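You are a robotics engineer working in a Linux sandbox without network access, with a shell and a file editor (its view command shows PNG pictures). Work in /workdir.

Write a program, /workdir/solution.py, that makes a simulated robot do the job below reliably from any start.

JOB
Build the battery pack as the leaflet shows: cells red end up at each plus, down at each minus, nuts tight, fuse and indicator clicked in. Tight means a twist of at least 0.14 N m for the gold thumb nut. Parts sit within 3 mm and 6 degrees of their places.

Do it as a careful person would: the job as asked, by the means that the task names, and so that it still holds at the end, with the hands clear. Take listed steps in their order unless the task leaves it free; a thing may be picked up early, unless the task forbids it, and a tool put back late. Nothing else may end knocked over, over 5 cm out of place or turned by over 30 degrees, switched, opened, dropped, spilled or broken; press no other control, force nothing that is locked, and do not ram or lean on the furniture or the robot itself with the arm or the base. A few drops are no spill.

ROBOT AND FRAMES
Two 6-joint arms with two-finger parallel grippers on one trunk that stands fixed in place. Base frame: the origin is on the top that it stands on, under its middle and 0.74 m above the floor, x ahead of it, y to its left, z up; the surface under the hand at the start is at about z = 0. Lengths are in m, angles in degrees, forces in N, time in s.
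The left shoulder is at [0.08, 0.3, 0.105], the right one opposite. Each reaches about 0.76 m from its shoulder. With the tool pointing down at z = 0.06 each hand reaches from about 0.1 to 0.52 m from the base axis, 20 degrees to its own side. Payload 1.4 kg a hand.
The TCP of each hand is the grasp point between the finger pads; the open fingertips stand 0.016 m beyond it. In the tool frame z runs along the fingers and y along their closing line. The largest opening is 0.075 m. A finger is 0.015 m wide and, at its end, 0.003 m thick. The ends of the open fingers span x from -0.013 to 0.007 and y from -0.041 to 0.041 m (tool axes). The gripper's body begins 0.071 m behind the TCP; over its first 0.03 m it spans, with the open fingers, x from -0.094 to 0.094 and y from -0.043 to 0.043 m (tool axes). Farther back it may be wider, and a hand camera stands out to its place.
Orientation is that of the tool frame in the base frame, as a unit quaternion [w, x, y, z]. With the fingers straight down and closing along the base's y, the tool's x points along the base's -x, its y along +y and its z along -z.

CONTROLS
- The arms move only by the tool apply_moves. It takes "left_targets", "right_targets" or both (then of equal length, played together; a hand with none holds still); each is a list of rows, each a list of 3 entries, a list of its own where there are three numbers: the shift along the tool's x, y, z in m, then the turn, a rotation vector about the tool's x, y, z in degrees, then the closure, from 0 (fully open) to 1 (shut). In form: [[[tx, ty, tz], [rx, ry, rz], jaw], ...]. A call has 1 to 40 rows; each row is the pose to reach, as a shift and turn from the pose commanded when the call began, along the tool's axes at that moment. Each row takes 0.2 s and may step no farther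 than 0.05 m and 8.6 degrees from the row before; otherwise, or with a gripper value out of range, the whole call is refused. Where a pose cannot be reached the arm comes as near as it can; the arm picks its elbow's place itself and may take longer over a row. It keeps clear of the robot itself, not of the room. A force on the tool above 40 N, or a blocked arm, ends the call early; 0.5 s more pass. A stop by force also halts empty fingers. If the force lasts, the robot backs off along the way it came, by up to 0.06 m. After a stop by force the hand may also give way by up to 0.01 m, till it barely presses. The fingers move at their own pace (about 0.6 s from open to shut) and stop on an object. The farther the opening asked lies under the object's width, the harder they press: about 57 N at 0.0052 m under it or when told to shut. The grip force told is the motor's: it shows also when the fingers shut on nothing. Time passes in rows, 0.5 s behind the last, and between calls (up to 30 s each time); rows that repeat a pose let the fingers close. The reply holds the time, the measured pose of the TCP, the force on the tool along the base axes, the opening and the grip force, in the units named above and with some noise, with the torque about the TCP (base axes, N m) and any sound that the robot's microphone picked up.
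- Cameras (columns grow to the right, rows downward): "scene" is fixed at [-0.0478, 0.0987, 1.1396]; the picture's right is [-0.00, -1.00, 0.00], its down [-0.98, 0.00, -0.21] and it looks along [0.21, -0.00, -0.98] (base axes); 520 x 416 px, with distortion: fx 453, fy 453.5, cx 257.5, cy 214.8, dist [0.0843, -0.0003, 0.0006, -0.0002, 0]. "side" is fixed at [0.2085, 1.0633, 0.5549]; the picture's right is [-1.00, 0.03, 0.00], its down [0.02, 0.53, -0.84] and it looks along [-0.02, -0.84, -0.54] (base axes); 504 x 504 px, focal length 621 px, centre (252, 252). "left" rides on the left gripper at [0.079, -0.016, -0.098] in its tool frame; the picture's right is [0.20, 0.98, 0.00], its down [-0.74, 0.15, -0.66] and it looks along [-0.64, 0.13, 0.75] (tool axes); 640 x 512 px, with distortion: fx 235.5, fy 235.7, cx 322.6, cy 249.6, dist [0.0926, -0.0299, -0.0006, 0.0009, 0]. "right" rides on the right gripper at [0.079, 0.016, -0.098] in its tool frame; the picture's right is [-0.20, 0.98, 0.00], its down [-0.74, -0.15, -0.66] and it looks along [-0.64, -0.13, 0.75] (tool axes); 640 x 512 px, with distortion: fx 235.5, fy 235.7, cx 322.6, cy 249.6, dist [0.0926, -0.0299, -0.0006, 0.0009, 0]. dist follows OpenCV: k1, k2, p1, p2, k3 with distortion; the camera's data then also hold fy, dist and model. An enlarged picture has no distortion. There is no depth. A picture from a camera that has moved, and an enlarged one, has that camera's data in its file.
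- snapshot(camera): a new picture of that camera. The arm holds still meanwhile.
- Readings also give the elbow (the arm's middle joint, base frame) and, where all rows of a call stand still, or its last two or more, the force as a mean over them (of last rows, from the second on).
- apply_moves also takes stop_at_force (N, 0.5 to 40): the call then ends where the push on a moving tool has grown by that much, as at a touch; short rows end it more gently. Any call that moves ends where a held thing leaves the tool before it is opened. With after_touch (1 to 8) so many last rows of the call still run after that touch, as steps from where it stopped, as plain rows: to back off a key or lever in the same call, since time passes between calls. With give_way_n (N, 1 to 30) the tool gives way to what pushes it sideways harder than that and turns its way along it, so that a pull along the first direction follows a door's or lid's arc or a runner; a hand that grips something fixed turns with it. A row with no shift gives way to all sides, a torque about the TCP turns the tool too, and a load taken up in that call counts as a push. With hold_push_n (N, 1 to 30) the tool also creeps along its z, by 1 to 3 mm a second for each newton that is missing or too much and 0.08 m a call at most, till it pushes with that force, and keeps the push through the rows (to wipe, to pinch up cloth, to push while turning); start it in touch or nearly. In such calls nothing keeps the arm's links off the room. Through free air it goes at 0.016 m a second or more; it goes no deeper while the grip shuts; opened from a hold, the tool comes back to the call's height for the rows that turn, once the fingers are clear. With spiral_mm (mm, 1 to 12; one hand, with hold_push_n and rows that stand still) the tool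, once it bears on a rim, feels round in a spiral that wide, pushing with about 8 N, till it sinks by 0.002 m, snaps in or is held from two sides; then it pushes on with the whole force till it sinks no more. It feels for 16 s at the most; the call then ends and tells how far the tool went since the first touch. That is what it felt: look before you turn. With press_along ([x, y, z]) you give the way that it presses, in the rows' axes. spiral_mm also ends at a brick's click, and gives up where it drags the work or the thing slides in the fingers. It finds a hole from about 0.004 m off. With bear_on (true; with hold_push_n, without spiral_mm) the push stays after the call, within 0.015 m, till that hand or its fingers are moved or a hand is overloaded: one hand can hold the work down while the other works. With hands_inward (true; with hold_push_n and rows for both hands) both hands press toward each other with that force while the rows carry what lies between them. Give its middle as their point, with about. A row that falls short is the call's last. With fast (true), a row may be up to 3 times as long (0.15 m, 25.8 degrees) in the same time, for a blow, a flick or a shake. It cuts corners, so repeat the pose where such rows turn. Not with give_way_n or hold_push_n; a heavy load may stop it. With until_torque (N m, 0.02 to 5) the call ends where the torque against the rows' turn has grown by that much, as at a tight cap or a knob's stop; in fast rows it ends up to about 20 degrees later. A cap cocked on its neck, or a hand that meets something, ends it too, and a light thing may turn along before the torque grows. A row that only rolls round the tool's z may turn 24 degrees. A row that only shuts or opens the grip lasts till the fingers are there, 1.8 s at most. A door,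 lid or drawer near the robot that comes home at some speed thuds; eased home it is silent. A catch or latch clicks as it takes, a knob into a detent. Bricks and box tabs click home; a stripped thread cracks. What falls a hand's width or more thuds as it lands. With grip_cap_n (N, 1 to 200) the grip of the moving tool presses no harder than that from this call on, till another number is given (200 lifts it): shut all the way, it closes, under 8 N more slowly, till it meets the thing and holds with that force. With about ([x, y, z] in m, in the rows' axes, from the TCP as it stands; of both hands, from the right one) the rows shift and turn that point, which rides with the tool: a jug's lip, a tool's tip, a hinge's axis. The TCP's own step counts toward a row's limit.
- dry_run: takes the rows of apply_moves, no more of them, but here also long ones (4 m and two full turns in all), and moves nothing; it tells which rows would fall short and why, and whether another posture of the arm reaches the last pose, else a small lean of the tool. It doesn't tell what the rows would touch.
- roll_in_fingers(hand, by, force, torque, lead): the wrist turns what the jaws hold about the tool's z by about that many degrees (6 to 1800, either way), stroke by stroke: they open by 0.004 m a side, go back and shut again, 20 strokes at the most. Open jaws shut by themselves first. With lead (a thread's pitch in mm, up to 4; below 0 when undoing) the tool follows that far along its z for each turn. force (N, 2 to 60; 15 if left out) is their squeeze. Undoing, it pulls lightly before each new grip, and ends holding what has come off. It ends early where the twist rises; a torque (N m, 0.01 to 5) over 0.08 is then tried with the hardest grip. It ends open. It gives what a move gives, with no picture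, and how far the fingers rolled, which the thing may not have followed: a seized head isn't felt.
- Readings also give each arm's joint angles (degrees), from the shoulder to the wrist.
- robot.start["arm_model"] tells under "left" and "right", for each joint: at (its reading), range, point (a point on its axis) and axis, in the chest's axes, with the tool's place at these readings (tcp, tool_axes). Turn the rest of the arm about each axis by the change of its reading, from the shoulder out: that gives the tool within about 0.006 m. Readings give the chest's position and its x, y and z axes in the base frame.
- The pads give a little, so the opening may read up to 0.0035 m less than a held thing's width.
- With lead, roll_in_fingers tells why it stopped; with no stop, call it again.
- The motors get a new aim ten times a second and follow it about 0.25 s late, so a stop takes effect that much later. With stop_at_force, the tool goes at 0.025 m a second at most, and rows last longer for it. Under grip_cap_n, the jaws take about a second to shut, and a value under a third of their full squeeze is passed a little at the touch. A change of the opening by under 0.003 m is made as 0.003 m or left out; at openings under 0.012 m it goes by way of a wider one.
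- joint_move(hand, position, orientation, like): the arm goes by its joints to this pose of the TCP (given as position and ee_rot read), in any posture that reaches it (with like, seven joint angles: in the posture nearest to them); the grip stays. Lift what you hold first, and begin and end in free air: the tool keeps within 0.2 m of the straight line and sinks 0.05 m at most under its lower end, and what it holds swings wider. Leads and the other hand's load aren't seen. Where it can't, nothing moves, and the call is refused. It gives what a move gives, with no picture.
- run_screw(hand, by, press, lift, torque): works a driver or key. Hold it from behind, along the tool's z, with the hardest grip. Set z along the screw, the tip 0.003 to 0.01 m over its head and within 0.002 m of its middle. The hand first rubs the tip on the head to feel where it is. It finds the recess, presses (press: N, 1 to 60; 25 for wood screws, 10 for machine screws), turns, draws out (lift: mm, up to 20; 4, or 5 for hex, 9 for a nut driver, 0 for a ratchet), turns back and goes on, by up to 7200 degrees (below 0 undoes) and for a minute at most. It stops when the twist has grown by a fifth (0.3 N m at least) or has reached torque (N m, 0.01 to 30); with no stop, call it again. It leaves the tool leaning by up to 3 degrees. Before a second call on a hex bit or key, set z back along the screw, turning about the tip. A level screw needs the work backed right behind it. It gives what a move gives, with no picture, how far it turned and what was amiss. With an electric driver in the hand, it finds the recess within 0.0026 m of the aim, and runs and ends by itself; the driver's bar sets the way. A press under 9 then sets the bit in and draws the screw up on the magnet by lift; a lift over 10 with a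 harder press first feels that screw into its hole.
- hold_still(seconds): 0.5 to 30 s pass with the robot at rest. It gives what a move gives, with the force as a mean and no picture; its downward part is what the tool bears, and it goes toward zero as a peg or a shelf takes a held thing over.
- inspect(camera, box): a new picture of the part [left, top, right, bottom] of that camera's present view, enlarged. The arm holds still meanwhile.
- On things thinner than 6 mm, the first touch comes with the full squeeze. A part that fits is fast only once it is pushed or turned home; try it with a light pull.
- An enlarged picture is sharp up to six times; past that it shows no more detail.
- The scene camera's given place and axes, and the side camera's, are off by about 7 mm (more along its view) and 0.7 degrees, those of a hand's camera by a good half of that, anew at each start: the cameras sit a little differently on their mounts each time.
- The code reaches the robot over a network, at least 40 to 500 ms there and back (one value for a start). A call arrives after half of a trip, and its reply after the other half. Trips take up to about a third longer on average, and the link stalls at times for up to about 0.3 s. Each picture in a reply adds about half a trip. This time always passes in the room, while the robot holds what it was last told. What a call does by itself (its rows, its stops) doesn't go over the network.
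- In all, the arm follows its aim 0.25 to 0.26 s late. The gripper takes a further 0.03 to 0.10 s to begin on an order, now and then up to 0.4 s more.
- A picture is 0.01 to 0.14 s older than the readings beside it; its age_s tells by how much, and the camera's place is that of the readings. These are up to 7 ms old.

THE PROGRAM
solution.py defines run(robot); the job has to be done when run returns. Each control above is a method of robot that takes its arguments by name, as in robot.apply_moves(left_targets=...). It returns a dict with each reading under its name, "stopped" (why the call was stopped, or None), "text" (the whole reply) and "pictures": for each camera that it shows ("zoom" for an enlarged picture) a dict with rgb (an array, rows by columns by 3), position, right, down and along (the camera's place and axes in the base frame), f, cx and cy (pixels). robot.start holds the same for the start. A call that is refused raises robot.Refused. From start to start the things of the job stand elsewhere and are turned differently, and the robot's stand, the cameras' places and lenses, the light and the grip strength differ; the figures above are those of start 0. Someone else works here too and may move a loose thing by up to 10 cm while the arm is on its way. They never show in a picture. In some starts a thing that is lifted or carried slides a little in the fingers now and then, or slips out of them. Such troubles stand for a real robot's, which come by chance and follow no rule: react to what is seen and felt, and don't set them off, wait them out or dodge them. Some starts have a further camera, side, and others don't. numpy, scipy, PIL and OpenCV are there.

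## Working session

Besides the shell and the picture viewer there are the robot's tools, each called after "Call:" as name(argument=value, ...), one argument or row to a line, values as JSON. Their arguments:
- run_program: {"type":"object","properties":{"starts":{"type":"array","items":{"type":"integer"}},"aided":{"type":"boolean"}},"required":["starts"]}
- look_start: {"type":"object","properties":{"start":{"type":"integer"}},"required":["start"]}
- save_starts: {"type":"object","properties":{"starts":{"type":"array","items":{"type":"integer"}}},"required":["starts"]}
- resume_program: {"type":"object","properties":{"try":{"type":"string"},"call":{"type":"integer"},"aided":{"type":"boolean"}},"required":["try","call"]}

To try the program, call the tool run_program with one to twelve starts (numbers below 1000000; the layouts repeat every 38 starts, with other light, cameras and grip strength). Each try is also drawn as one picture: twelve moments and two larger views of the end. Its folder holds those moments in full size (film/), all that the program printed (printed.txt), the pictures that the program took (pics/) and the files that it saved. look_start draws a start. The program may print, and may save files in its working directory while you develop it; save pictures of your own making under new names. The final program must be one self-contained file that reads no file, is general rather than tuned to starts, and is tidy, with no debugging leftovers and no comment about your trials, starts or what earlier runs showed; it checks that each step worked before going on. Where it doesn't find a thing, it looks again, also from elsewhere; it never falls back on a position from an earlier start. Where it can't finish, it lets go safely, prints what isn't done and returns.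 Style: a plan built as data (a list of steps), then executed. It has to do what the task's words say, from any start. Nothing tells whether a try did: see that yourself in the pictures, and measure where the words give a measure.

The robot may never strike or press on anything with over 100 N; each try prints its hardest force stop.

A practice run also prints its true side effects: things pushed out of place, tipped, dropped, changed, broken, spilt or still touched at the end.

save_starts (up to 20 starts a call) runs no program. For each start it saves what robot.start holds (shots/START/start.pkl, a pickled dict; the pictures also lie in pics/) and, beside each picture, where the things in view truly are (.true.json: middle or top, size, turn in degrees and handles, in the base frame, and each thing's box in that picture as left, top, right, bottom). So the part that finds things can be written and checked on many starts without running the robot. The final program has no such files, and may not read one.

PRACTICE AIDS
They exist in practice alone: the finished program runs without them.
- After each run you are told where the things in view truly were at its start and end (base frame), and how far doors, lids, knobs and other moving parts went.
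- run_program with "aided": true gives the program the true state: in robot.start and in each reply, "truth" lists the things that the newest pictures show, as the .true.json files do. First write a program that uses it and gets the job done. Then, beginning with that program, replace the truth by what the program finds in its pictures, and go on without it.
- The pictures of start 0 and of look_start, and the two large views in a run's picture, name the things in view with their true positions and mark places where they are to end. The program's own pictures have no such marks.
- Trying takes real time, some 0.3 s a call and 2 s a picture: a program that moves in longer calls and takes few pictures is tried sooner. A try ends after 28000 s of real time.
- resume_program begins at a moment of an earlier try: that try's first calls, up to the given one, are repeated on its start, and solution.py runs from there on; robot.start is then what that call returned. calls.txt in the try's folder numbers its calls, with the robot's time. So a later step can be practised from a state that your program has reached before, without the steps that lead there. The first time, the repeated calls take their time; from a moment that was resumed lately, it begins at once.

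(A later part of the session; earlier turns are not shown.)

```bash
cd /workdir; for r in 036_start0 036_start22; do echo == $r; grep -E "STEP|stroke|>>> [^d]|!!" runs/$r/log.txt | cut -c1-150 | awk '/STEP/{printf "%s %s:%s |", $2,$4,$NF; next} {print}' | head -60; done
```

```text
== 036_start0
t0 0:0 |t101 1:72 |t151 2:109 |t184 3:135 |t257 4:189 |t328 5:241 |t410 6:297 |t456 7:334 |t505 8:370 |c426 t612     stroke 246 h 4.53 [0.05] l tilt 0
c435 t626     stroke 246 h 3.84 [0.02] l tilt 0
c444 t641     stroke 246 h 3.20 [0.03] l tilt 0
c453 t656     stroke 246 h 2.55 [0.02] l tilt 0
c462 t670     stroke 246 h 1.92 [-0.] l tilt 0
c471 t684     stroke 246 h 1.19 [0.02] l tilt 0
c480 t699     stroke 246 h 0.52 [0.03] l tilt 0
c489 t714     stroke 246 h -0.10 [0.02] l tilt 0
c496 t722     stroke 72 h -0.32 [0.09] l tilt 0
t725 9:535 |c547 t809     stroke 234 h 3.28 [0.05] l tilt 0
c556 t823     stroke 234 h 2.66 [0.01] l tilt 0
c563 t835     stroke 234 h 2.05 [0.02] l tilt 0
c572 t849     stroke 234 h 1.40 [0.05] l tilt 0
c581 t863     stroke 234 h 1.15 [0.05] l tilt 0
c590 t878     stroke 234 h 0.59 [0.05] l tilt 0
c599 t891     stroke 234 h 0.55 [0.07] l tilt 0
c606 t904     stroke 234 h 0.30 [0.07] l tilt 0
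c614 t917     stroke 234 h 0.06 [0.07] l tilt 0
c623 t931     stroke 234 h -0.14 [0.11] l tilt 0
c632 t944     stroke 165 h 0.07 [0.09] l tilt 0
c641 t958     stroke 234 h -0.19 [0.12] l tilt 0
c648 t969     stroke 147 h -0.26 [0.16] l tilt 0
c655 t979     stroke 121 h -0.21 [0.1] l tilt 0
c660 t988     stroke 140 h -0.21 [0.11] l tilt 0
c667 t998     stroke 141 h -0.24 [0.07] l tilt 0
c674 t1008     stroke 130 h -0.17 [0.1] l tilt 0
c683 t1021     stroke 155 h -0.23 [0.13] l tilt 0
c683 t1021 >>> nut 2 on its stud: the nut does not run down
c702 t1047     stroke 202 h -0.42 [0.12] l tilt 0
c709 t1056     stroke 65 h -0.27 [0.06] l tilt 0
c715 t1065     stroke 117 h -0.34 [0.09] l tilt 0
c722 t1074     stroke 93 h -0.32 [0.11] l tilt 0
c729 t1084     stroke 102 h -0.29 [0.07] l tilt 0
c736 t1094     stroke 112 h -0.31 [0.1] l tilt 0
c743 t1104     stroke 105 h -0.20 [0.09] l tilt 0
c750 t1115     stroke 142 h -0.27 [0.13] l tilt 0
c757 t1125     stroke 117 h -0.19 [0.06] l tilt 0
c763 t1135     stroke 148 h -0.27 [0.04] l tilt 0
c770 t1145     stroke 117 h -0.19 [0.13] l tilt 0
c777 t1155     stroke 148 h -0.35 [0.12] l tilt 0
c782 t1163     stroke 90 h -0.25 [0.13] l tilt 0
c788 t1172     stroke 127 h -0.37 [0.1] l tilt 0
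c795 t1181     stroke 81 h -0.21 [0.05] l tilt 0
c802 t1192     stroke 141 h -0.32 [0.11] l tilt 0
c809 t1202     stroke 99 h -0.33 [0.07] l tilt 0
c816 t1211     stroke 96 h -0.30 [0.13] l tilt 0
c816 t1211 >>> nut 2 on its stud: the nut does not run down
c834 t1235     stroke 164 h -0.31 [0.11] l tilt 0
c841 t1245     stroke 102 h -0.36 [0.1] l tilt 0
c848 t1254     stroke 86 h -0.42 [0.12] l tilt 0
c855 t1263     stroke 66 h -0.39 [0.07] l tilt 0
c862 t1272     stroke 75 h -0.39 [0.1] l tilt 0
c869 t1282     stroke 75 h -0.41 [0.05] l tilt 0
c876 t1291     stroke 66 h -0.38 [0.09] l tilt 0
c883 t1300     stroke 80 h -0.36 [0.16] l tilt 0
c890 t1309     stroke 86 h -0.38 [0.15] l tilt 0
c897 t1318     stroke 79 h -0.35 [0.1] l tilt 0
c904 t1328     stroke 89 h -0.37 [0.1] l tilt 0
c911 t1337     stroke 84 h -0.35 [0.05] l tilt 0
c918 t1346     stroke 91 h -0.37 [0.06] l tilt 0
== 036_start22
t0 0:0 |t110 1:84 |t150 2:111 |t184 3:136 |t252 4:189 |t324 5:243 |t400 6:299 |t448 7:336 |t494 8:371 |c400 t581     stroke 240 h 4.33 [0.03] l tilt 0
c409 t595     stroke 240 h 3.56 [0.03] l tilt 0
c418 t609     stroke 240 h 2.93 [0.04] l tilt 0
c427 t622     stroke 240 h 2.28 [0.03] l tilt 0
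c436 t636     stroke 240 h 1.57 [0.07] l tilt 0
c445 t650     stroke 240 h 0.92 [0.07] l tilt 0
c454 t663     stroke 240 h 0.23 [0.02] l tilt 0
c463 t676     stroke 189 h -0.25 [0.02] l tilt 0
t678 9:504 |c515 t760     stroke 240 h 4.50 [0.04] l tilt 0
c524 t773     stroke 240 h 3.79 [0.] l tilt 0
c533 t787     stroke 240 h 3.07 [0.03] l tilt 0
c542 t801     stroke 240 h 2.44 [0.02] l tilt 0
c551 t815     stroke 240 h 1.81 [0.07] l tilt 0
c560 t829     stroke 240 h 1.14 [-0.02] l tilt 0
c569 t842     stroke 240 h 0.56 [0.05] l tilt 0
c578 t856     stroke 240 h -0.02 [0.02] l tilt 0
c587 t870     stroke 208 h -0.25 [0.14] l tilt 0
c594 t880     stroke 125 h -0.19 [0.12] l tilt 0
c599 t888     stroke 146 h -0.19 [0.1] l tilt 0
c606 t899     stroke 146 h -0.23 [0.06] l tilt 0
c612 t908     stroke 133 h -0.22 [0.03] l tilt 0
c619 t918     stroke 135 h -0.21 [0.15] l tilt 0
c626 t929     stroke 141 h -0.20 [0.11] l tilt 0
c633 t939     stroke 143 h -0.19 [0.08] l tilt 0
c640 t949     stroke 148 h -0.17 [0.08] l tilt 0
c640 t949 >>> nut 2 on its stud: the nut does not run down
c658 t974     stroke 196 h -0.24 [0.08] l tilt 0
c665 t984     stroke 129 h -0.21 [0.13] l tilt 0
c672 t994     stroke 139 h -0.16 [0.1] l tilt 0
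c681 t1006     stroke 159 h -0.07 [0.1] l tilt 0
c690 t1019     stroke 190 h -0.28 [0.1] l tilt 0
c697 t1029     stroke 113 h -0.21 [0.12] l tilt 0
c704 t1039     stroke 140 h -0.19 [0.07] l tilt 0
c711 t1049     stroke 147 h -0.29 [0.08] l tilt 0
c718 t1059     stroke 112 h -0.24 [0.08] l tilt 0
c725 t1069     stroke 128 h -0.26 [0.08] l tilt 0
c732 t1079     stroke 121 h -0.18 [0.05] l tilt 0
c741 t1091     stroke 151 h -0.19 [0.13] l tilt 0
c748 t1101     stroke 146 h -0.23 [0.12] l tilt 0
c755 t1112     stroke 134 h -0.28 [0.06] l tilt 0
c762 t1121     stroke 114 h -0.21 [0.14] l tilt 0
c769 t1132     stroke 138 h -0.40 [0.08] l tilt 0
c774 t1139     stroke 71 h -0.42 [0.1] l tilt 0
c774 t1139 >>> nut 2 on its stud: the nut does not run down
c790 t1159     stroke 105 h -0.21 [0.11] l tilt 0
c794 t1167    !! apply_moves {} stopped in row 9 (left hand): the held thing left the tool; the commanded pose is now the measured one
c794 t1167 >>> nut 2 on its stud: the left arm was stopped: stopped in row 9 (left hand): the held thing left the tool; the commanded pose is now the 
c809 t1192    !! apply_moves {} stopped in row 2 (left hand): the held thing left the tool; the commanded pose is now the measured one
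c809 t1192 >>> nut 2 on its stud: the left arm was stopped: stopped in row 2 (left hand): the held thing left the tool; the commanded pose is now the 
c825 t1218    !! apply_moves {} stopped in row 2 (left hand): the held thing left the tool; the commanded pose is now the measured one
c825 t1218 >>> nut 2 on its stud: the left arm was stopped: stopped in row 2 (left hand): the held thing left the tool; the commanded pose is now the 
c841 t1244    !! apply_moves {} stopped in row 9 (left hand): the held thing left the tool; the commanded pose is now the measured one
c841 t1244 >>> nut 2 on its stud: the left arm was stopped: stopped in row 9 (left hand): the held thing left the tool; the commanded pose is now the 
c857 t1270    !! apply_moves {} stopped in row 3 (left hand): the held thing left the tool; the commanded pose is now the measured one
c857 t1270 >>> nut 2 on its stud: the left arm was stopped: stopped in row 3 (left hand): the held thing left the tool; the commanded pose is now the 
c873 t1296    !! apply_moves {} stopped in row 3 (left hand): the held thing left the tool; the commanded pose is now the measured one
c873 t1296 >>> nut 2 on its stud: the left arm was stopped: stopped in row 3 (left hand): the held thing left the tool; the commanded pose is now the 
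c873 t1296 >>> gave up: the left arm was stopped: stopped in row 3 (left hand): the held thing left the tool; the commanded pose is now the measured o
c873 t1296 >>> not done: nut 2 on its stud; nut 1 tight; nut 2 tight; nut 1 tight; fuse clicked in; indicator clicked in
```

```bash
cd /workdir; awk '/STEP 10/{p=1} p' runs/036_start0/log.txt | grep -v "creep" | cut -c1-170 | head -120
```

```text
c1041 t1508 STEP 10 nut 1 tight real 1194
c1043 t1512     look l bas 0.84/397 d1.0 a0.1; bri 0.97/187 d0.3 a0.1; nut 0.83/64 d0.2 a0.1
c1045 t1513     look l bas 0.92/319 d0.2 a0.0; bri 0.98/162 d0.1 a0.0; nut 0.82/95 d0.2 a0.2
c1055 t1524     look l bas 0.84/352 d0.8 a0.2; bri 0.97/139 d0.2 a0.1; nut 0.80/94 d0.4 a0.2
c1055 t1524     stroke 44 h -0.52 [0.4  0.43 0.43] l tilt 0
c1056 t1527 >>> done: nut 1 tight
c1056 t1527 STEP 11 nut 2 tight real 1216
c1058 t1530     look l bas 0.99/155 d0.7 a0.1; bri 0.97/181 d0.1 a0.0; nut 0.83/68 d0.1 a0.0
c1060 t1531     look l bas 0.99/104 d0.2 a0.1; bri 0.95/154 d0.2 a0.0; nut 0.84/96 d0.1 a0.1
c1070 t1542     look l bas 0.54/94 d0.0 a0.0; bri 0.87/153 d5.1 a3.2; nut 0.80/98 d0.2 a0.2
c1070 t1542     stroke 44 h -0.84 [0.54 0.47 0.3 ] l tilt 10
c1071 t1545 >>> done: nut 2 tight
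c1071 t1545 STEP 10 nut 1 tight real 1239
c1073 t1548     look l bas 0.89/398 d1.0 a0.3; bri 0.98/207 d0.4 a0.1; nut 0.86/66 d0.1 a0.0
c1075 t1550     look l bas 0.94/303 d0.3 a0.0; bri 0.98/181 d0.1 a0.1; nut 0.82/94 d0.2 a0.2
c1085 t1561     look l bas 0.86/352 d1.9 a1.1; bri 0.96/162 d0.0 a0.0; nut 0.74/95 d0.1 a0.1
c1085 t1561     stroke 44 h -0.60 [0.4  0.34 0.38] l tilt 0
c1086 t1563 >>> done: nut 1 tight
c1086 t1563 STEP 13 fuse clicked in real 1262
c1088 t1566   found [] missing ['fuse']
c1088 t1566 >>> fuse clicked in: the fuse is not where it was
c1102 t1572   find fuse orange scene 1.00@0.20,0.37 1.00@0.20,0.37 0.76@0.20,0.37 0.63@0.19,0.38
c1102 t1572   found ['fuse'] missing []
c1104 t1579   find fuse orange left 0.96@0.20,0.37 0.95@0.20,0.37 0.68@0.20,0.37 0.68@0.20,0.37
c1104 t1579   found ['fuse'] missing []
c1104 t1579   plan fuse [204.47 368.76   5.9 ] L+90@15_R-62@17 10.4 5s
c1106 t1592     look l fus 0.94/119 d1.6 a1.1
c1109 t1594     look l fus 0.94/117 d0.3 a0.3
c1111 t1598     gripped w 24.6 F 57
c1113 t1599     look l fus 0.91/82 d0.4 a1.3
c1113 t1599   plan fuse [201.31 370.19  35.2 ] L+89@14_R-62@17 10.3 1s
c1115 t1607     look l fus 0.96/81 d0.1 a0.2
c1121 t1615     look l fus 0.94/117 d0.5 a0.4
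c1121 t1615   plan fuse [106.22 -61.18   4.08] R-62@17 2.8 0s
c1125 t1626     look r fus 0.94/124 d1.4 a0.3
c1128 t1628     look r fus 0.95/123 d0.7 a0.1
c1131 t1633     gripped w 24.9 F 57
c1133 t1634     look r fus 0.96/85 d0.1 a1.3
c1133 t1634   plan fuse [105.36 -63.8   28.97] R+63@16 2.6 0s
c1135 t1640     look r fus 0.73/83 d0.1 a0.2
c1136 t1640     look r fus 0.87/40 d0.0 a0.2; bas 0.83/331 d2.5 a0.4; bri 0.93/196 d0.6 a0.6; nut 0.85/25 d0.3 a0.0
c1144 t1648     look r fus 0.86/68 d0.2 a0.3; bas 0.90/37 d1.2 a0.1; bri 0.96/231 d1.0 a0.2; nut 0.00/0 d0.0 a0.0
c1144 t1648     doubt 8.3 0.55 F [ 2.1  1.7 -0.6]
c1146 t1653     look l fus 0.94/46 d2.0 a0.1; bas 0.87/276 d0.3 a0.1; bri 0.95/213 d0.3 a0.1; nut 0.83/12 d0.0 a0.0
c1147 t1653     look l fus 0.98/59 d0.1 a0.2; bas 0.87/76 d23.4 a3.3; bri 0.87/321 d21.8 a2.5; nut 0.00/0 d0.0 a0.0
c1152 t1661     down 5.8 0.42 F [-1.7  0.2  1. ]
c1153 t1663     down 5.1 0.91 F [2.8 0.4 4. ]
c1154 t1663     look l fus 0.99/51 d1.2 a0.4; bas 0.84/83 d22.3 a3.4; bri 0.87/316 d20.6 a2.6; nut 0.00/0 d0.0 a0.0
c1154 t1663     seen 5.7 1.66 F [2.8 0.4 4. ]
c1158 t1668     look r fus 0.69/61 d0.1 a0.5; bas 0.96/28 d0.9 a0.4; bri 0.95/218 d0.3 a0.4; nut 0.00/0 d0.0 a0.0
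c1158 t1668     doubt 19.1 0.43 F [-0.6 -0.7  0.2]
c1166 t1678     down 5.3 0.43 F [-0.7 -1.2  0.2]
c1167 t1680     down 5.2 0.55 F [ 1.4 -1.1  2.8]
c1168 t1680     look l fus 1.00/52 d0.9 a0.2; bas 0.87/76 d23.3 a3.1; bri 0.87/311 d21.8 a2.5; nut 0.00/0 d0.0 a0.0
c1168 t1680     seen 5.8 0.91 F [ 1.4 -1.1  2.8]
c1172 t1685     look r fus 0.75/63 d0.0 a0.0; bas 0.91/33 d0.3 a0.2; bri 0.95/219 d0.3 a0.4; nut 0.00/0 d0.0 a0.0
c1172 t1685     doubt 15.5 0.42 F [ 0.1 -0.3  0. ]
c1179 t1694     down 6.3 2.20 F [-2.5 -1.9  0.6]
c1180 t1695     down 5.8 2.75 F [ 0.3 -0.3  3.6]
c1181 t1695     look l fus 0.95/55 d1.3 a0.3; bas 0.83/82 d22.9 a2.9; bri 0.86/305 d21.3 a2.2; nut 0.00/0 d0.0 a0.0
c1181 t1695     seen 6.3 1.69 F [ 0.3 -0.3  3.6]
c1185 t1700     look r fus 0.76/64 d0.1 a0.6; bas 0.95/29 d0.3 a0.2; bri 0.96/226 d0.4 a0.4; nut 0.00/0 d0.0 a0.0
c1185 t1700     doubt 15.3 0.38 F [0.8 0.1 1.3]
c1193 t1710     look l fus 0.99/49 d1.2 a0.2; bas 0.87/78 d23.1 a3.0; bri 0.86/305 d21.7 a2.2; nut 0.00/0 d0.0 a0.0
c1193 t1710     seen 5.3 1.11 F [-3.6 -1.1  2.8]
c1194 t1714     press 0.5 6.00 F [2.4 1.4 7.1]
c1195 t1716     press 2.2 10.00 F [0.1 0.8 8.2]
c1196 t1719     press 6.7 13.00 F [-1.8 -0.2 11.3]
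c1197 t1721    !! apply_moves {'heard': 'snap'} None
c1197 t1721     press 11.2 16.00 F [ 0.2  1.1 18.1]
c1201 t1731     look l fus 0.98/54 d0.3 a0.2; bas 0.81/84 d23.3 a3.0; bri 0.80/373 d21.7 a2.5; nut 0.00/0 d0.0 a0.0
c1201 t1731     home 0.1 0.17 F [2.1 2.2 0.8]
c1201 t1731 >>> done: fuse clicked in
c1201 t1731 STEP 14 indicator clicked in real 1448
c1205 t1742   find indicator blue left 1.00@0.17,0.27 1.00@0.17,0.27 0.79@0.18,0.28 0.67@0.18,0.28
c1205 t1742   found ['indicator'] missing []
c1205 t1742   plan indicator [175.02 274.71  -1.58] L+2@9_L+0@13 12.8 2s
c1207 t1750     look l ind 0.98/233 d1.8 a0.7
c1210 t1752     look l ind 0.98/231 d0.4 a0.1
c1213 t1758     gripped w 24.4 F 12
c1214 t1760   plan indicator [170.71 275.27  30.4 ] L+2@10_L+0@13 13.7 1s
c1220 t1775 >>> indicator clicked in: the indicator was moved to where it can be gripped
c1226 t1782   found [] missing ['indicator']
c1226 t1782 >>> indicator clicked in: the indicator is not where it was
c1240 t1789   find indicator blue scene 0.97@0.22,0.36 0.97@0.22,0.36 0.78@0.22,0.37 0.71@0.22,0.37
c1240 t1789   found ['indicator'] missing []
c1242 t1796   find indicator blue left 1.00@0.22,0.36 1.00@0.22,0.36 0.81@0.22,0.37 0.79@0.22,0.37
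c1242 t1796   found ['indicator'] missing []
c1242 t1796   plan indicator [220.22 364.28  -1.67] L+0@13 1.0 0s
c1244 t1804     look l ind 0.99/218 d1.5 a0.9
c1248 t1808     look l ind 0.99/218 d0.5 a0.2
c1253 t1814     gripped w 34.8 F 58
c1255 t1816     look l ind 0.99/188 d0.3 a0.6
c1255 t1816   plan indicator [217.33 362.66  33.65] L+0@12 1.2 0s
c1258 t1823     look l ind 0.91/187 d0.2 a0.2
c1259 t1823     look l ind 0.91/119 d0.0 a0.1; bas 0.95/210 d0.9 a0.6; bri 0.97/194 d0.7 a0.3; fus 0.84/34 d0.3 a0.2
c1265 t1829     look l ind 0.92/162 d0.1 a0.0; bas 0.85/161 d0.2 a0.1; bri 0.97/163 d0.1 a0.2; fus 1.00/17 d0.0 a0.0
c1265 t1829     doubt 12.3 0.37 F [0.6 0.3 0.5]
c1268 t1837     look r ind 0.97/43 d1.4 a0.1; bas 0.72/566 d0.6 a0.4; bri 0.95/177 d0.1 a0.4; fus 1.00/31 d0.2 a0.1
c1269 t1837     look r ind 0.97/66 d0.1 a0.1; bas 0.97/65 d0.0 a0.0; bri 0.98/196 d0.1 a0.2; fus 1.00/52 d0.1 a0.1
c1275 t1844     look r ind 0.99/64 d0.4 a0.2; bas 0.97/68 d0.0 a0.0; bri 0.98/160 d0.0 a0.0; fus 1.00/41 d0.0 a0.0
c1275 t1844     seen 2.0 0.54 F [0.9 0.1 0.5]
c1276 t1847     press 1.5 6.00 F [ 0.6 -1.1  4.9]
c1277 t1848     press 1.8 10.00 F [ 1.  -0.1 11.5]
c1278 t1850     press 2.4 13.00 F [-0.2 -1.  12.6]
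c1279 t1851    !! apply_moves {'heard': 'snap'} None
c1279 t1851     press 3.8 16.00 F [ 1.5 -1.1 15.8]
c1283 t1856     look r ind 0.99/122 d0.2 a0.1; bas 0.93/70 d0.1 a0.0; bri 0.99/170 d0.0 a0.0; fus 1.00/41 d0.0 a0.0
c1283 t1856     home -0.0 0.04 F [-0.6 -0.1 -0.8]
c1283 t1856 >>> done: indicator clicked in
c1290 t1871 END real 1530
```

```bash
cd /workdir && wc -l src/*.py && cat src/k_seat.py src/l_job.py
```

```text
   194 src/a_geom.py
   374 src/b_sight.py
   178 src/c_parts.py
   170 src/d_belief.py
   130 src/e_arm.py
   228 src/f_bench.py
   177 src/g_eyes.py
   227 src/h_plan.py
   233 src/i_find.py
   208 src/j_work.py
   309 src/k_seat.py
   234 src/l_job.py
  2662 total
from j_work import *

# ------------------------------------------- seating, pressing and screwing

PITCH = 0.001
TIGHT_TWIST = 0.2
RUNNING_GRIP = 15


def clicked(reply):
    return any(word in str(reply.get("heard")) for word in ("snap", "click"))


class Seating:
    """One part on its way into its seat."""

    def __init__(self, hands, step, thing, arm):
        self.hands, self.bench, self.step, self.thing, self.arm = hands, hands.bench, step, thing, arm
        self.on = self.bench.all_of(step.on)[0]
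        self.seat = step.seat
        self.seer, self.clicked = arm, False
        corners = thing.shape.corners
        self.bottom = corners[(corners @ step.seat[2, :3]).argsort()[:24]]

    def tool(self, height):
        return raised(self.on.pose @ self.seat, height) @ inv(self.thing.T)

    def height(self):
        return (inv(self.on.pose) @ self.thing.pose)[2, 3] - self.seat[2, 3]

    def astray(self, wander=np.zeros(3)):
        """How far the part's foot is to the side of its way in."""
        miss = carry(self.thing.pose, self.bottom) - carry(self.on.pose @ self.seat, self.bottom) - wander
        return np.linalg.norm(miss[:, :2], axis=1).max()

    def doubt(self):
        """How unsure it is where the part's foot is, seen from above."""
        frame = self.on.frame().inverse() @ self.thing.frame()
        A = frame.T[:2, :3] @ adjoint(pose(-self.bottom.mean(0)))[:3]
        return math.sqrt(np.linalg.eigvalsh(A @ self.bench.belief.spread(frame) @ A.T)[-1])

    def look(self, arm, wide=False):
        """Measure the part and the pack in one picture."""
        pack = [thing for thing in self.bench.pack() if thing is not self.thing]
        points = corners_of([self.thing])
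        points = corners_of(pack + [self.thing]) if wide else box_round(np.vstack([points, points - self.height() * Z]), 0.025)
        part, base = self.hands.look(arm, [self.thing] + pack, points)[:2]
        if wide and base == MISSING:
            self.bench.lose(pack[0])
            raise Trouble("the base is not where it was")
        return part

    def look_from_aside(self):
        other = self.bench.other(self.arm)
        if self.seer is self.arm and self.hands.visit(other, [self.thing, self.on], [self.arm.camera.pose[:3, 3]]):
            self.seer = other
            self.look(other, wide=True)
            self.look(other)

    def line_up(self, twin):
        """Bring the part over its seat, and measure both."""
        arm, clear = self.arm, self.step.clear
        self.seat = self.step.seat @ twin
        self.hands.park(self.bench.other(arm))
        self.hands.go(arm, self.tool(clear))
        self.hands.check_held(arm)
        self.look(arm, wide=True)
        if self.thing.shape.radius > LARGE:
            arm.glide(self.tool(clear + 0.004) @ pose((0, 0.035 * np.sign(arm.camera.T[1, 3]), 0)), 0.01)
            self.look(arm, wide=True)
        if arm.chain.room(arm.readings_for(np.array([self.tool(clear), self.tool(0)]))).min() < 0.3:
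            raise Moved(f"the {self.thing.kind.name} has shifted in the fingers")
        arm.glide(self.tool(clear), 0.006)
        arm.settle(self.tool(clear), carry(self.thing.T, self.bottom), within=0.001, tries=3)

    def enter(self, wander):
        """Creep down to the seat's mouth and on, steering sideways; True if the part goes in."""
        arm, mouth = self.arm, self.step.mouth
        aim = self.height()
        for _ in range(16):
            above = self.height() - mouth
            if above < -0.002 or aim < mouth - 0.008:
                break
            aim -= 0.0006 if 0.0005 < above < 0.004 and self.astray(wander) > self.step.play else 0.003
            arm.steer(shifted(self.tool(self.height()), wander), shifted(self.tool(aim), wander))
            self.note("creep", self.height(), self.astray())
        return self.height() < mouth - 0.0015

    def lower(self):
        """Let the part down as far as it goes freely."""
        step = self.step
        for beyond in (0.004, 0.009):
            if self.height() > step.let_go + 0.001:
                self.arm.glide(self.tool(step.let_go - beyond), 0.003)
                self.note("down", self.height(), self.astray())

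    def insert(self, twin):
        """Line the held part up and lower it in; on a miss, lift it, look again and try a little aside."""
        arm, step = self.arm, self.step
        self.line_up(twin)
        over, wander = min(step.mouth + 0.008, step.clear), np.zeros(3)
        try:
            for attempt in range(8):
                arm.glide(self.tool(over), 0.005)
                arm.settle(self.tool(over), carry(self.thing.T, self.bottom), within=0.0008, tries=2)
                self.hands.check_grip(arm)
                self.look(arm)
                self.note("doubt", self.height(), self.doubt())
                if attempt >= 2 or self.doubt() > step.play / 2:
                    self.look_from_aside()
                if self.enter(wander):
                    self.lower()
                elif step.kind in (FUSE, INDICATOR):
                    arm.bear_down(self.tool(self.height() - 0.001), self.thing.T[:3, 3], 5)
                self.look(self.seer)
                self.note("seen", self.height(), self.astray())
                if self.height() < step.let_go + step.spare:
                    return
                wander = np.r_[self.bench.rng.normal(0, 0.0002 * attempt, 2), 0]
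            raise Trouble(f"the {self.thing.kind.name} does not go in")
        except Trouble:
            if arm.held:
                arm.glide(raised(arm.pose, step.clear - self.height()), 0.005)
            raise

    def press(self, tool, point, forces):
        """Press harder and harder till the click is heard; tool(sunk) is the tool's pose for the part so far down."""
        arm, start, extra = self.arm, self.arm.pose[2, 3], 0.0
        for force in forces:
            sunk = start - arm.pose[2, 3]
            arm.bear_down(tool(sunk + 0.001), point, force + extra)
            extra = float(np.clip(extra + 0.6 * (force - arm.force[2]), -4, 4))
            self.note("press", start - arm.pose[2, 3], force / 1000)
            self.clicked = clicked(arm.reply)
            if self.clicked or start - arm.pose[2, 3] > 0.009:
                break
        arm.bear_down(tool(start - arm.pose[2, 3]), point, 0)
        arm.trim = np.zeros(6)

    def press_held(self):
        height = self.height()
        self.press(lambda sunk: self.tool(height - sunk), self.thing.T[:3, 3], (6, 10, 13, 16, 19, 22))

    def press_on_top(self):
        """Press the part home with the shut fingertips."""
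        bench, thing = self.bench, self.thing
        options = []
        for arm, yaw, tilt in itertools.product(bench.arms, range(0, 360, 45), (0, 15, -15, 30, -30, 45, -45)):
            tip = np.array([1.0 if tilt == 0 else 6.5 if tilt < 0 else -4.5, 0, 16.4]) * MM
            tool = thing.pose @ pose((0, 0, thing.shape.corners[:, 2].max()), rot(Z, yaw) @ rot(Y, tilt) @ DOWN) @ pose(-tip)
            q = arm.readings_for(np.array([raised(tool, -0.005), raised(tool, 0.02)]))
            if arm.chain.room(q).min() > JOINT_ROOM:
                cost = strain(arm.chain.room(q).min()) + crowding(bench.room(arm, q, 0, bench.obstacles([thing])).min())
                options.append((cost + abs(tilt) / 15, arm, inv(thing.pose) @ tool, tip))
        cost, arm, touch, tip = min(options, key=lambda option: option[0], default=(np.inf,) * 4)
        if np.isinf(cost):
            raise Trouble(f"no hand can press on the {thing.kind.name}")
        self.arm = self.seer = arm
        self.hands.park(bench.other(arm))
        self.hands.go(arm, raised(thing.pose @ touch, 0.02), 0.03)
        self.look(arm)
        arm.set_jaws(0)
        tool = thing.pose @ touch
        arm.glide(raised(tool, 0.005), 0.004)
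        arm.settle(raised(tool, 0.005), [tip], within=0.0008, tries=3)
        arm.glide(raised(tool, -0.002), 0.002)
        height = arm.pose[2, 3] - tool[2, 3]
        self.press(lambda sunk: raised(tool, height - sunk), tip, (6, 12, 16, 20, 24, 28))
        arm.glide(raised(arm.pose, 0.025), 0.006)
        arm.set_jaws(0.04)
        self.expect(0 if self.clicked else self.height())

    def expect(self, height):
        spread = spread_of((0.4, 0.4, 0.5 if self.clicked else 1.0), (0.4, 0.4, 0.01 if self.thing.kind.round else 0.3))
        self.thing.reset(raised(self.seat, height), spread, self.on)
        self.thing.step = self.step

    def leave(self, height=0.0):
        """Let the part go and rise clear of it."""
        self.hands.release(self.arm, self.on)
        self.expect(height)
        self.arm.glide(raised(self.arm.pose, 0.028), 0.006)

    def confirm(self):
        """Make sure that the part is to be seen at its seat."""
        found = self.look(self.seer)
        for arm in (self.arm, self.bench.other(self.arm)):
            if found != SEEN and self.hands.visit(arm, [self.thing]):
                found = self.look(arm)
        if found == MISSING:
            self.bench.lose(self.thing)
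            raise Trouble(f"the {self.thing.kind.name} is not in its seat")
        self.note("home", self.height(), self.astray())


class Screwing:
    """Turns a nut on its stud, stroke by stroke."""

    def __init__(self, hands, nut):
        self.hands, self.bench, self.nut = hands, hands.bench, nut
        self.arm = self.grasp = self.first = self.last = None

    def height(self):
        return self.nut.T[2, 3] - self.nut.step.seat[2, 3]

    def sweep(self, arm, grasp):
        """The angles between which an arm can turn the nut with a grasp, the greater first."""
        angles = np.arange(-360, 360, 6.0)
        q = arm.readings_for(raised(self.nut.pose @ spin(Z, angles) @ grasp, np.array([0, 0.025])[:, None, None]))
        free = (arm.chain.room(q).min(0) > 3) & np.r_[True, np.abs(np.diff(q[0], axis=0)).max(1) < 30]
        if free.any():
            free[free] = self.bench.room(arm, q[0][free], 36, self.bench.obstacles([self.nut])) > 0.0005
        labels, count = ndimage.label(free)
        runs = [angles[labels == k + 1] for k in range(count)]
        return [(run[-1], run[0]) for run in runs]

    def turn(self, start, end, rise, step=16, **options):
        """Swing the tool round the stud, so far above the grasp."""
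        angles = np.linspace(start, end, math.ceil(abs(end - start) / step) + 1)[1:]
        self.arm.follow([self.arm.aim_for(self.tool(a, rise)) for a in angles], **options)

    def tool(self, turned_to, rise):
        return raised(self.nut.pose @ spin(Z, turned_to) @ self.grasp, rise)

    def catch_thread(self, arm, grasp):
        """With the grip that set the nut on, turn it back a little and then on."""
        self.arm, self.grasp = arm, grasp
        for first, last in self.sweep(arm, grasp):
            if last <= 0 <= first:
                arm.trim = np.zeros(6)
                self.turn(0, first, -0.004, fast=True)
                self.turn(first, last, -0.004, fast=True)

    def come_to(self):
        """Choose the hand and the grasp with the longest stroke, and set the open fingers round the nut."""
        options = [((first - last) * (1 - 0.12 * grip.cost), arm, grip.T, first, last) for arm in self.bench.arms
                   for grip in NUT.grips if grip.T[2, 2] < -0.6 for first, last in self.sweep(arm, grip.T)]
        merit, self.arm, self.grasp, self.first, self.last = max(options, key=lambda option: option[0], default=(0,) * 5)
        if merit < 20:
            raise Trouble("no hand can turn the nut")
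        self.hands.park(self.bench.other(self.arm))
        self.hands.go(self.arm, self.tool(self.first, 0.025), 0.036)
        if SEEN not in self.look(0.04)[1:]:
            self.bench.lose(self.nut.parent)
            raise Trouble("the pack is not where it was")
        self.arm.glide(self.tool(self.first, 0.016), 0.005)
        self.look(0.01)
        self.arm.glide(self.tool(self.first, 0.002), 0.005)

    def look(self, margin):
        things = [self.nut.parent] + self.bench.all_of(BRIDGE) + [self.nut]
        return self.hands.look(self.arm, things, box_round(corners_of([self.nut]), margin))

    def stroke(self, most, tighten):
        """Grip, turn by so many degrees at most, let go and swing back; gives the twists felt on the way."""
        arm, at, twists = self.arm, self.first, []
        end = max(self.last, self.first - most)
        arm.settle(self.tool(at, 0), within=0.001, tries=2)
        arm.set_jaws(0, grip_cap_n=200 if tighten else RUNNING_GRIP)
        if abs(arm.width - NUT.grips[0].width) > 0.004:
            if arm.width < 0.009:
                self.bench.lose(self.nut)
            raise Trouble(f"the fingers shut to {in_mm(arm.width)} mm on the nut")
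        arm.trim = np.zeros(6)
        while at > end and not (len(twists) >= 3 and min(twists[-3:]) > TIGHT_TWIST):
            to = max(at - (10 if twists and twists[-1] > 0.11 else 24), end) if tighten else end
            self.turn(at, to, -0.003, 8 if tighten else 16, fast=not tighten)
            twists.append(arm.torque @ arm.pose[:3, 2] / arm.pose[2, 2])
            at = to
        arm.set_jaws(0.036)
        self.turn(at, self.first, 0.002, 22, fast=True)
        self.nut.T = raised(self.nut.T, -PITCH * (self.first - at) / 360)
        self.nut.loosen(spread_of((0.05, 0.05, 0.25), (0.1, 0.1, 0.01)))
        if tighten:
            A = adjoint(self.nut.T)
            self.nut.parent.loosen(A @ spread_of((1, 1, 0.01), (0.01, 0.01, 1.5)) @ A.T)
        self.look(0.02 if tighten else 0.006)
        self.note(self.first - at, twists)
        return twists

    def run_down(self, height):
        """Turn the nut lightly till it is down to a height over its seat."""
        self.come_to()
        for _ in range(math.ceil(4000 / (self.first - self.last))):
            if self.height() < height + 0.0001:
                return self.rise()
            self.stroke(max((self.height() - height) / PITCH * 360, 60), tighten=False)
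        raise Trouble("the nut does not run down")

    def tighten(self):
        """Turn the nut with the full grip till the twist stays high and the nut is down."""
        self.come_to()
        twists = []
        for _ in range(math.ceil(1300 / (self.first - self.last))):
            twists += self.stroke(360, tighten=True)
            if len(twists) >= 3 and min(twists[-3:]) > TIGHT_TWIST and self.height() < 0.0015:
                return self.rise()
        self.rise()
        if np.mean(twists[-12:]) < 0.16:
            raise Trouble("the nut does not come tight")

    def rise(self):
        self.arm.glide(raised(self.arm.pose, 0.025), 0.006)

    def note(self, *_):
        pass


Seating.note = Screwing.note
from k_seat import *

# ----------------------------------------------------------------- the plan

class Step:
    """One line of the plan: an action on the part of a kind whose seat is a pose on another part.

    Heights over the seat (mm): clear of the pack, the mouth where the part enters, and where it may be let go,
    give or take the spare. play is how far it may be to the side and still enter."""

    def __init__(self, text, action, kind, on, seat, clear=0, mouth=0, let_go=0, spare=2.5, play=1.0):
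        self.text, self.action, self.kind, self.on, self.seat = text, action, kind, on, seat
        self.clear, self.mouth, self.let_go, self.spare, self.play = (v * MM for v in (clear, mouth, let_go, spare, play))


def make_plan():
    cell = dict(clear=73, mouth=14, let_go=2, play=1.2)
    nut_height = PLATE_TOP + CELL_LENGTH + BRIDGE_HEIGHT
    plan = [Step(f"cell red end up at plus {k + 1}", "seat", CELL, BASE, at(x, 0, PLATE_TOP), **cell)
            for k, x in enumerate(POCKETS[::2])]
    plan += [Step(f"cell red end down at minus {k + 1}", "seat", CELL, BASE, at(x, 0, PLATE_TOP + CELL_LENGTH, rot(X, 180)), **cell)
             for k, x in enumerate(POCKETS[1::2])]
    plan += [Step("spacer over the cells", "seat", SPACER, BASE, at(0, 0, POST_TOP), 54, 44, 1, play=0.8),
             Step("bridge on the cells", "seat", BRIDGE, BASE, at(0, 0, PLATE_TOP + CELL_LENGTH), 30, 19, 1, play=0.8)]
    plan += [Step(f"nut {k + 1} on its stud", "screw_on", NUT, BASE, at(STUDS[k], 0, nut_height), 21, 9, 5.5, 2.0, 0.8) for k in (0, 1)]
    plan += [Step(f"nut {k + 1} tight", "tighten", NUT, BASE, at(STUDS[k], 0, nut_height)) for k in (0, 1, 0)]
    plan += [Step("fuse clicked in", "click_in", FUSE, BRIDGE, at(FUSE_X, 0, BRIDGE_HEIGHT - FUSE_PINS), 19, 7, 4, 1.6, 0.5),
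             Step("indicator clicked in", "click_in", INDICATOR, BRIDGE, at(INDICATOR_X, 0, BRIDGE_HEIGHT - INDICATOR_PLUG),
                  19, 6, 3.5, 1.4, 0.6)]
    return plan


OUTLOOKS = (-60, 45, -10, 85, -100, 20, -35)
TRIES = 8


class Job:
    """Carries the steps out, and recovers from what goes wrong."""

    def __init__(self, robot):
        self.robot = robot
        self.bench = Bench(robot)
        self.eyes = Eyes(self.bench)
        self.finder, self.hands = Finder(self.bench, self.eyes), Hands(self.bench, self.eyes)
        self.mapped = self.oriented = False

    def swing_to(self, angle):
        for arm in self.bench.arms:
            q = np.r_[angle, PARKED[1:]]
            if np.abs(arm.q - q).max() > 6 and (angle == PARKED[0] or self.bench.own_room(arm, q, arm.opening)[0] > 0):
                self.bench.travel(arm, q)

    def survey(self):
        """Look over the bench with the arms here and there, till nothing is missing."""
        bench, eyes, finder = self.bench, self.eyes, self.finder
        views, first = [], []
        if not self.mapped:
            first = [copy.copy(eyes.lenses["scene"])]
            first[0].name, first[0].arms = "scene", finder.arms_in("scene")
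        for k, angle in enumerate(OUTLOOKS):
            self.swing_to(angle)
            views.append(finder.prepared(eyes.panorama("scene")))
            if k == 0 and self.mapped:
                self.recheck(views[0])
            if k or self.mapped:
                finder.search(views[-2:] if bench.all_of(BASE) else views)
            for name in eyes.cameras:
                if k and name != "scene" and finder.missing():
                    finder.search([finder.prepared(eyes.panorama(name))])
            if not any(kind.grips or kind is BASE or k < 2 and not self.mapped for kind in finder.missing()):
                break
        wanting = [kind.name for kind in finder.missing() if kind not in FIXTURES]
        if bench.all_of(BASE) and not self.mapped:
            finder.map_clutter(views + first)
            self.mapped = finder.disturbed = True
        if wanting:
            print("not found:", ", ".join(wanting))

    def recheck(self, view):
        """Forget the loose things that a view shows to have gone."""
        for thing in list(self.bench.things):
            if thing.parent is None and thing.kind not in FIXTURES:
                frame, fit = self.eyes.fit(view, thing, doubts_about(thing)[0])
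                if fit.count >= 25 and fit.score < 0.45:
                    self.bench.lose(thing)

    def get_bearings(self):
        """Let each arm learn its faults from two views of the base, or of what is nearer to it."""
        bench = self.bench
        for arm in bench.arms:
            self.hands.park(bench.other(arm))
            marks = [thing for thing in bench.things if thing.kind in (BASE, TRAY, SPACER)]
            mark = min(marks, key=lambda thing: np.linalg.norm(thing.pose[:3, 3] - arm.chain.foot) - 0.25 * (thing.kind is BASE))
            places, checked = [], False
            for _ in range(2):
                if self.hands.visit(arm, [mark], places):
                    places.append(arm.camera.pose[:3, 3])
                    checked = checked or self.eyes.check_fingers(arm)
                    if self.hands.look(arm, [mark])[0] == MISSING and mark.kind is BASE:
                        bench.lose(mark)
                        raise Trouble("the base is not where it was")
        self.oriented = True

    def examine(self, thing):
        """See from close by how a part lies."""
        bench = self.bench
        for arm in sorted(bench.arms, key=lambda arm: np.linalg.norm(thing.pose[:3, 3] - arm.chain.foot)):
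            self.hands.park(bench.other(arm))
            if self.hands.visit(arm, [thing]):
                view = self.finder.prepared(self.eyes.close_up(arm.side, corners_of([thing]), 0.05))
                bench.lose(thing)
                if thing not in self.finder.search([view]):
                    raise Trouble(f"the {thing.kind.name} is not where it was")
                break
        thing.examined = True

    def loose(self, kind):
        """The parts of a kind that are still to be fitted: one in hand, else first those most in the way."""
        bench = self.bench
        things = [thing for thing in bench.all_of(kind) if not thing.step]
        if not things:
            raise Trouble(f"no {kind.name} is to be found")
        base = bench.all_of(BASE)[0]
        return [thing for thing in things if thing.parent] or sorted(
            things, key=lambda thing: gap(thing.pose, base.pose)[0] + 0.15 * self.finder.over(TRAY, thing.pose[:3, 3]))

    def fitted_by(self, step):
        return next((thing for thing in self.bench.all_of(step.kind) if thing.step and np.allclose(thing.step.seat, step.seat)), None)

    def bring_in(self, step):
        """Fetch a part and lower it into its seat, still held."""
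        things = self.loose(step.kind)
        if not things[0].examined and not things[0].parent:
            self.examine(things[0])
        hold, thing = self.hands.fetch(things, self.bench.all_of(step.on)[0].pose @ step.seat, step.clear)
        seating = Seating(self.hands, step, thing, hold.arm)
        seating.insert(hold.twin)
        return seating

    def seat(self, step):
        if not self.fitted_by(step):
            seating = self.bring_in(step)
            seating.leave()
            seating.confirm()
        thing = self.fitted_by(step)
        if abs(thing.T[2, 3] - step.seat[2, 3]) > 0.003:
            thing.attach(None)
            thing.step = None
            raise Trouble(f"the {thing.kind.name} sits too high")

    def screw_on(self, step):
        if not self.fitted_by(step):
            seating = self.bring_in(step)
            arm, nut, grasp = seating.arm, seating.thing, inv(seating.thing.T)
            seating.expect(seating.height())
            arm.held = None
            Screwing(self.hands, nut).catch_thread(arm, grasp)
            arm.set_jaws(0.036)
            arm.glide(raised(arm.pose, 0.025), 0.006)
            seating.confirm()
        both_on = all(nut.step for nut in self.bench.all_of(NUT))
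        Screwing(self.hands, self.fitted_by(step)).run_down(-0.0006 if both_on else -0.0003)

    def tighten(self, step):
        Screwing(self.hands, self.fitted_by(step)).tighten()

    def click_in(self, step):
        thing = self.fitted_by(step)
        if thing:
            seating = Seating(self.hands, step, thing, self.bench.arms[0])
            seating.seat = step.seat @ min(thing.kind.twins, key=lambda twin: gap(step.seat @ twin, thing.T)[1])
            seating.press_on_top()
        else:
            seating = self.bring_in(step)
            seating.press_held()
            seating.leave(0 if seating.clicked else 0.002)
        seating.confirm()
        if seating.height() > (0.0022 if seating.clicked else 0.0008) or not (seating.clicked or thing):
            raise Trouble(f"the {step.kind.name} has not clicked in")

    def recover(self):
        """Free the hands, see what they still hold, and find what is lost."""
        for arm in self.bench.arms:
            arm.rest()
            if arm.held and arm.width < arm.grip.width - 0.006:
                self.bench.lose(arm.held)
            if not arm.held:
                arm.set_jaws(max(arm.width + 0.012, 0.036) if arm.width < 0.05 else arm.width, grip_cap_n=200)
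        for arm in sorted(self.bench.arms, key=lambda arm: bool(arm.held)):
            self.hands.back_off(arm)

    def carry_out(self, step):
        failure, self.bench.berth = None, BERTHS[0]
        for _ in range(TRIES):
            try:
                if failure:
                    self.recover()
                if any(kind in (BASE, step.kind) for kind in self.finder.missing()) or self.bench.lost or not self.mapped:
                    self.survey()
                if not self.bench.all_of(BASE):
                    raise Trouble("the base is not to be found")
                if not self.oriented:
                    self.get_bearings()
                return getattr(self, step.action)(step)
            except (Trouble, self.robot.Refused) as trouble:
                failure = trouble
                print(f"{step.text}: {trouble}")
        raise Trouble(str(failure))

    def clear_hands(self):
        """Put down what is still held, and take both arms out of the way."""
        self.recover()
        for arm in self.bench.arms:
            if arm.held:
                self.hands.put_away(arm)
        for arm in self.bench.arms:
            self.hands.park(arm)


def run(robot):
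    job, steps = Job(robot), make_plan()
    try:
        while steps:
            job.carry_out(steps[0])
            print("done:", steps.pop(0).text)
    except Trouble as trouble:
        print("gave up:", trouble)
    finally:
        if steps:
            print("not done:", "; ".join(step.text for step in steps))
        try:
            job.clear_hands()
        except (Trouble, robot.Refused) as trouble:
            print("the hands could not be cleared:", trouble)
```

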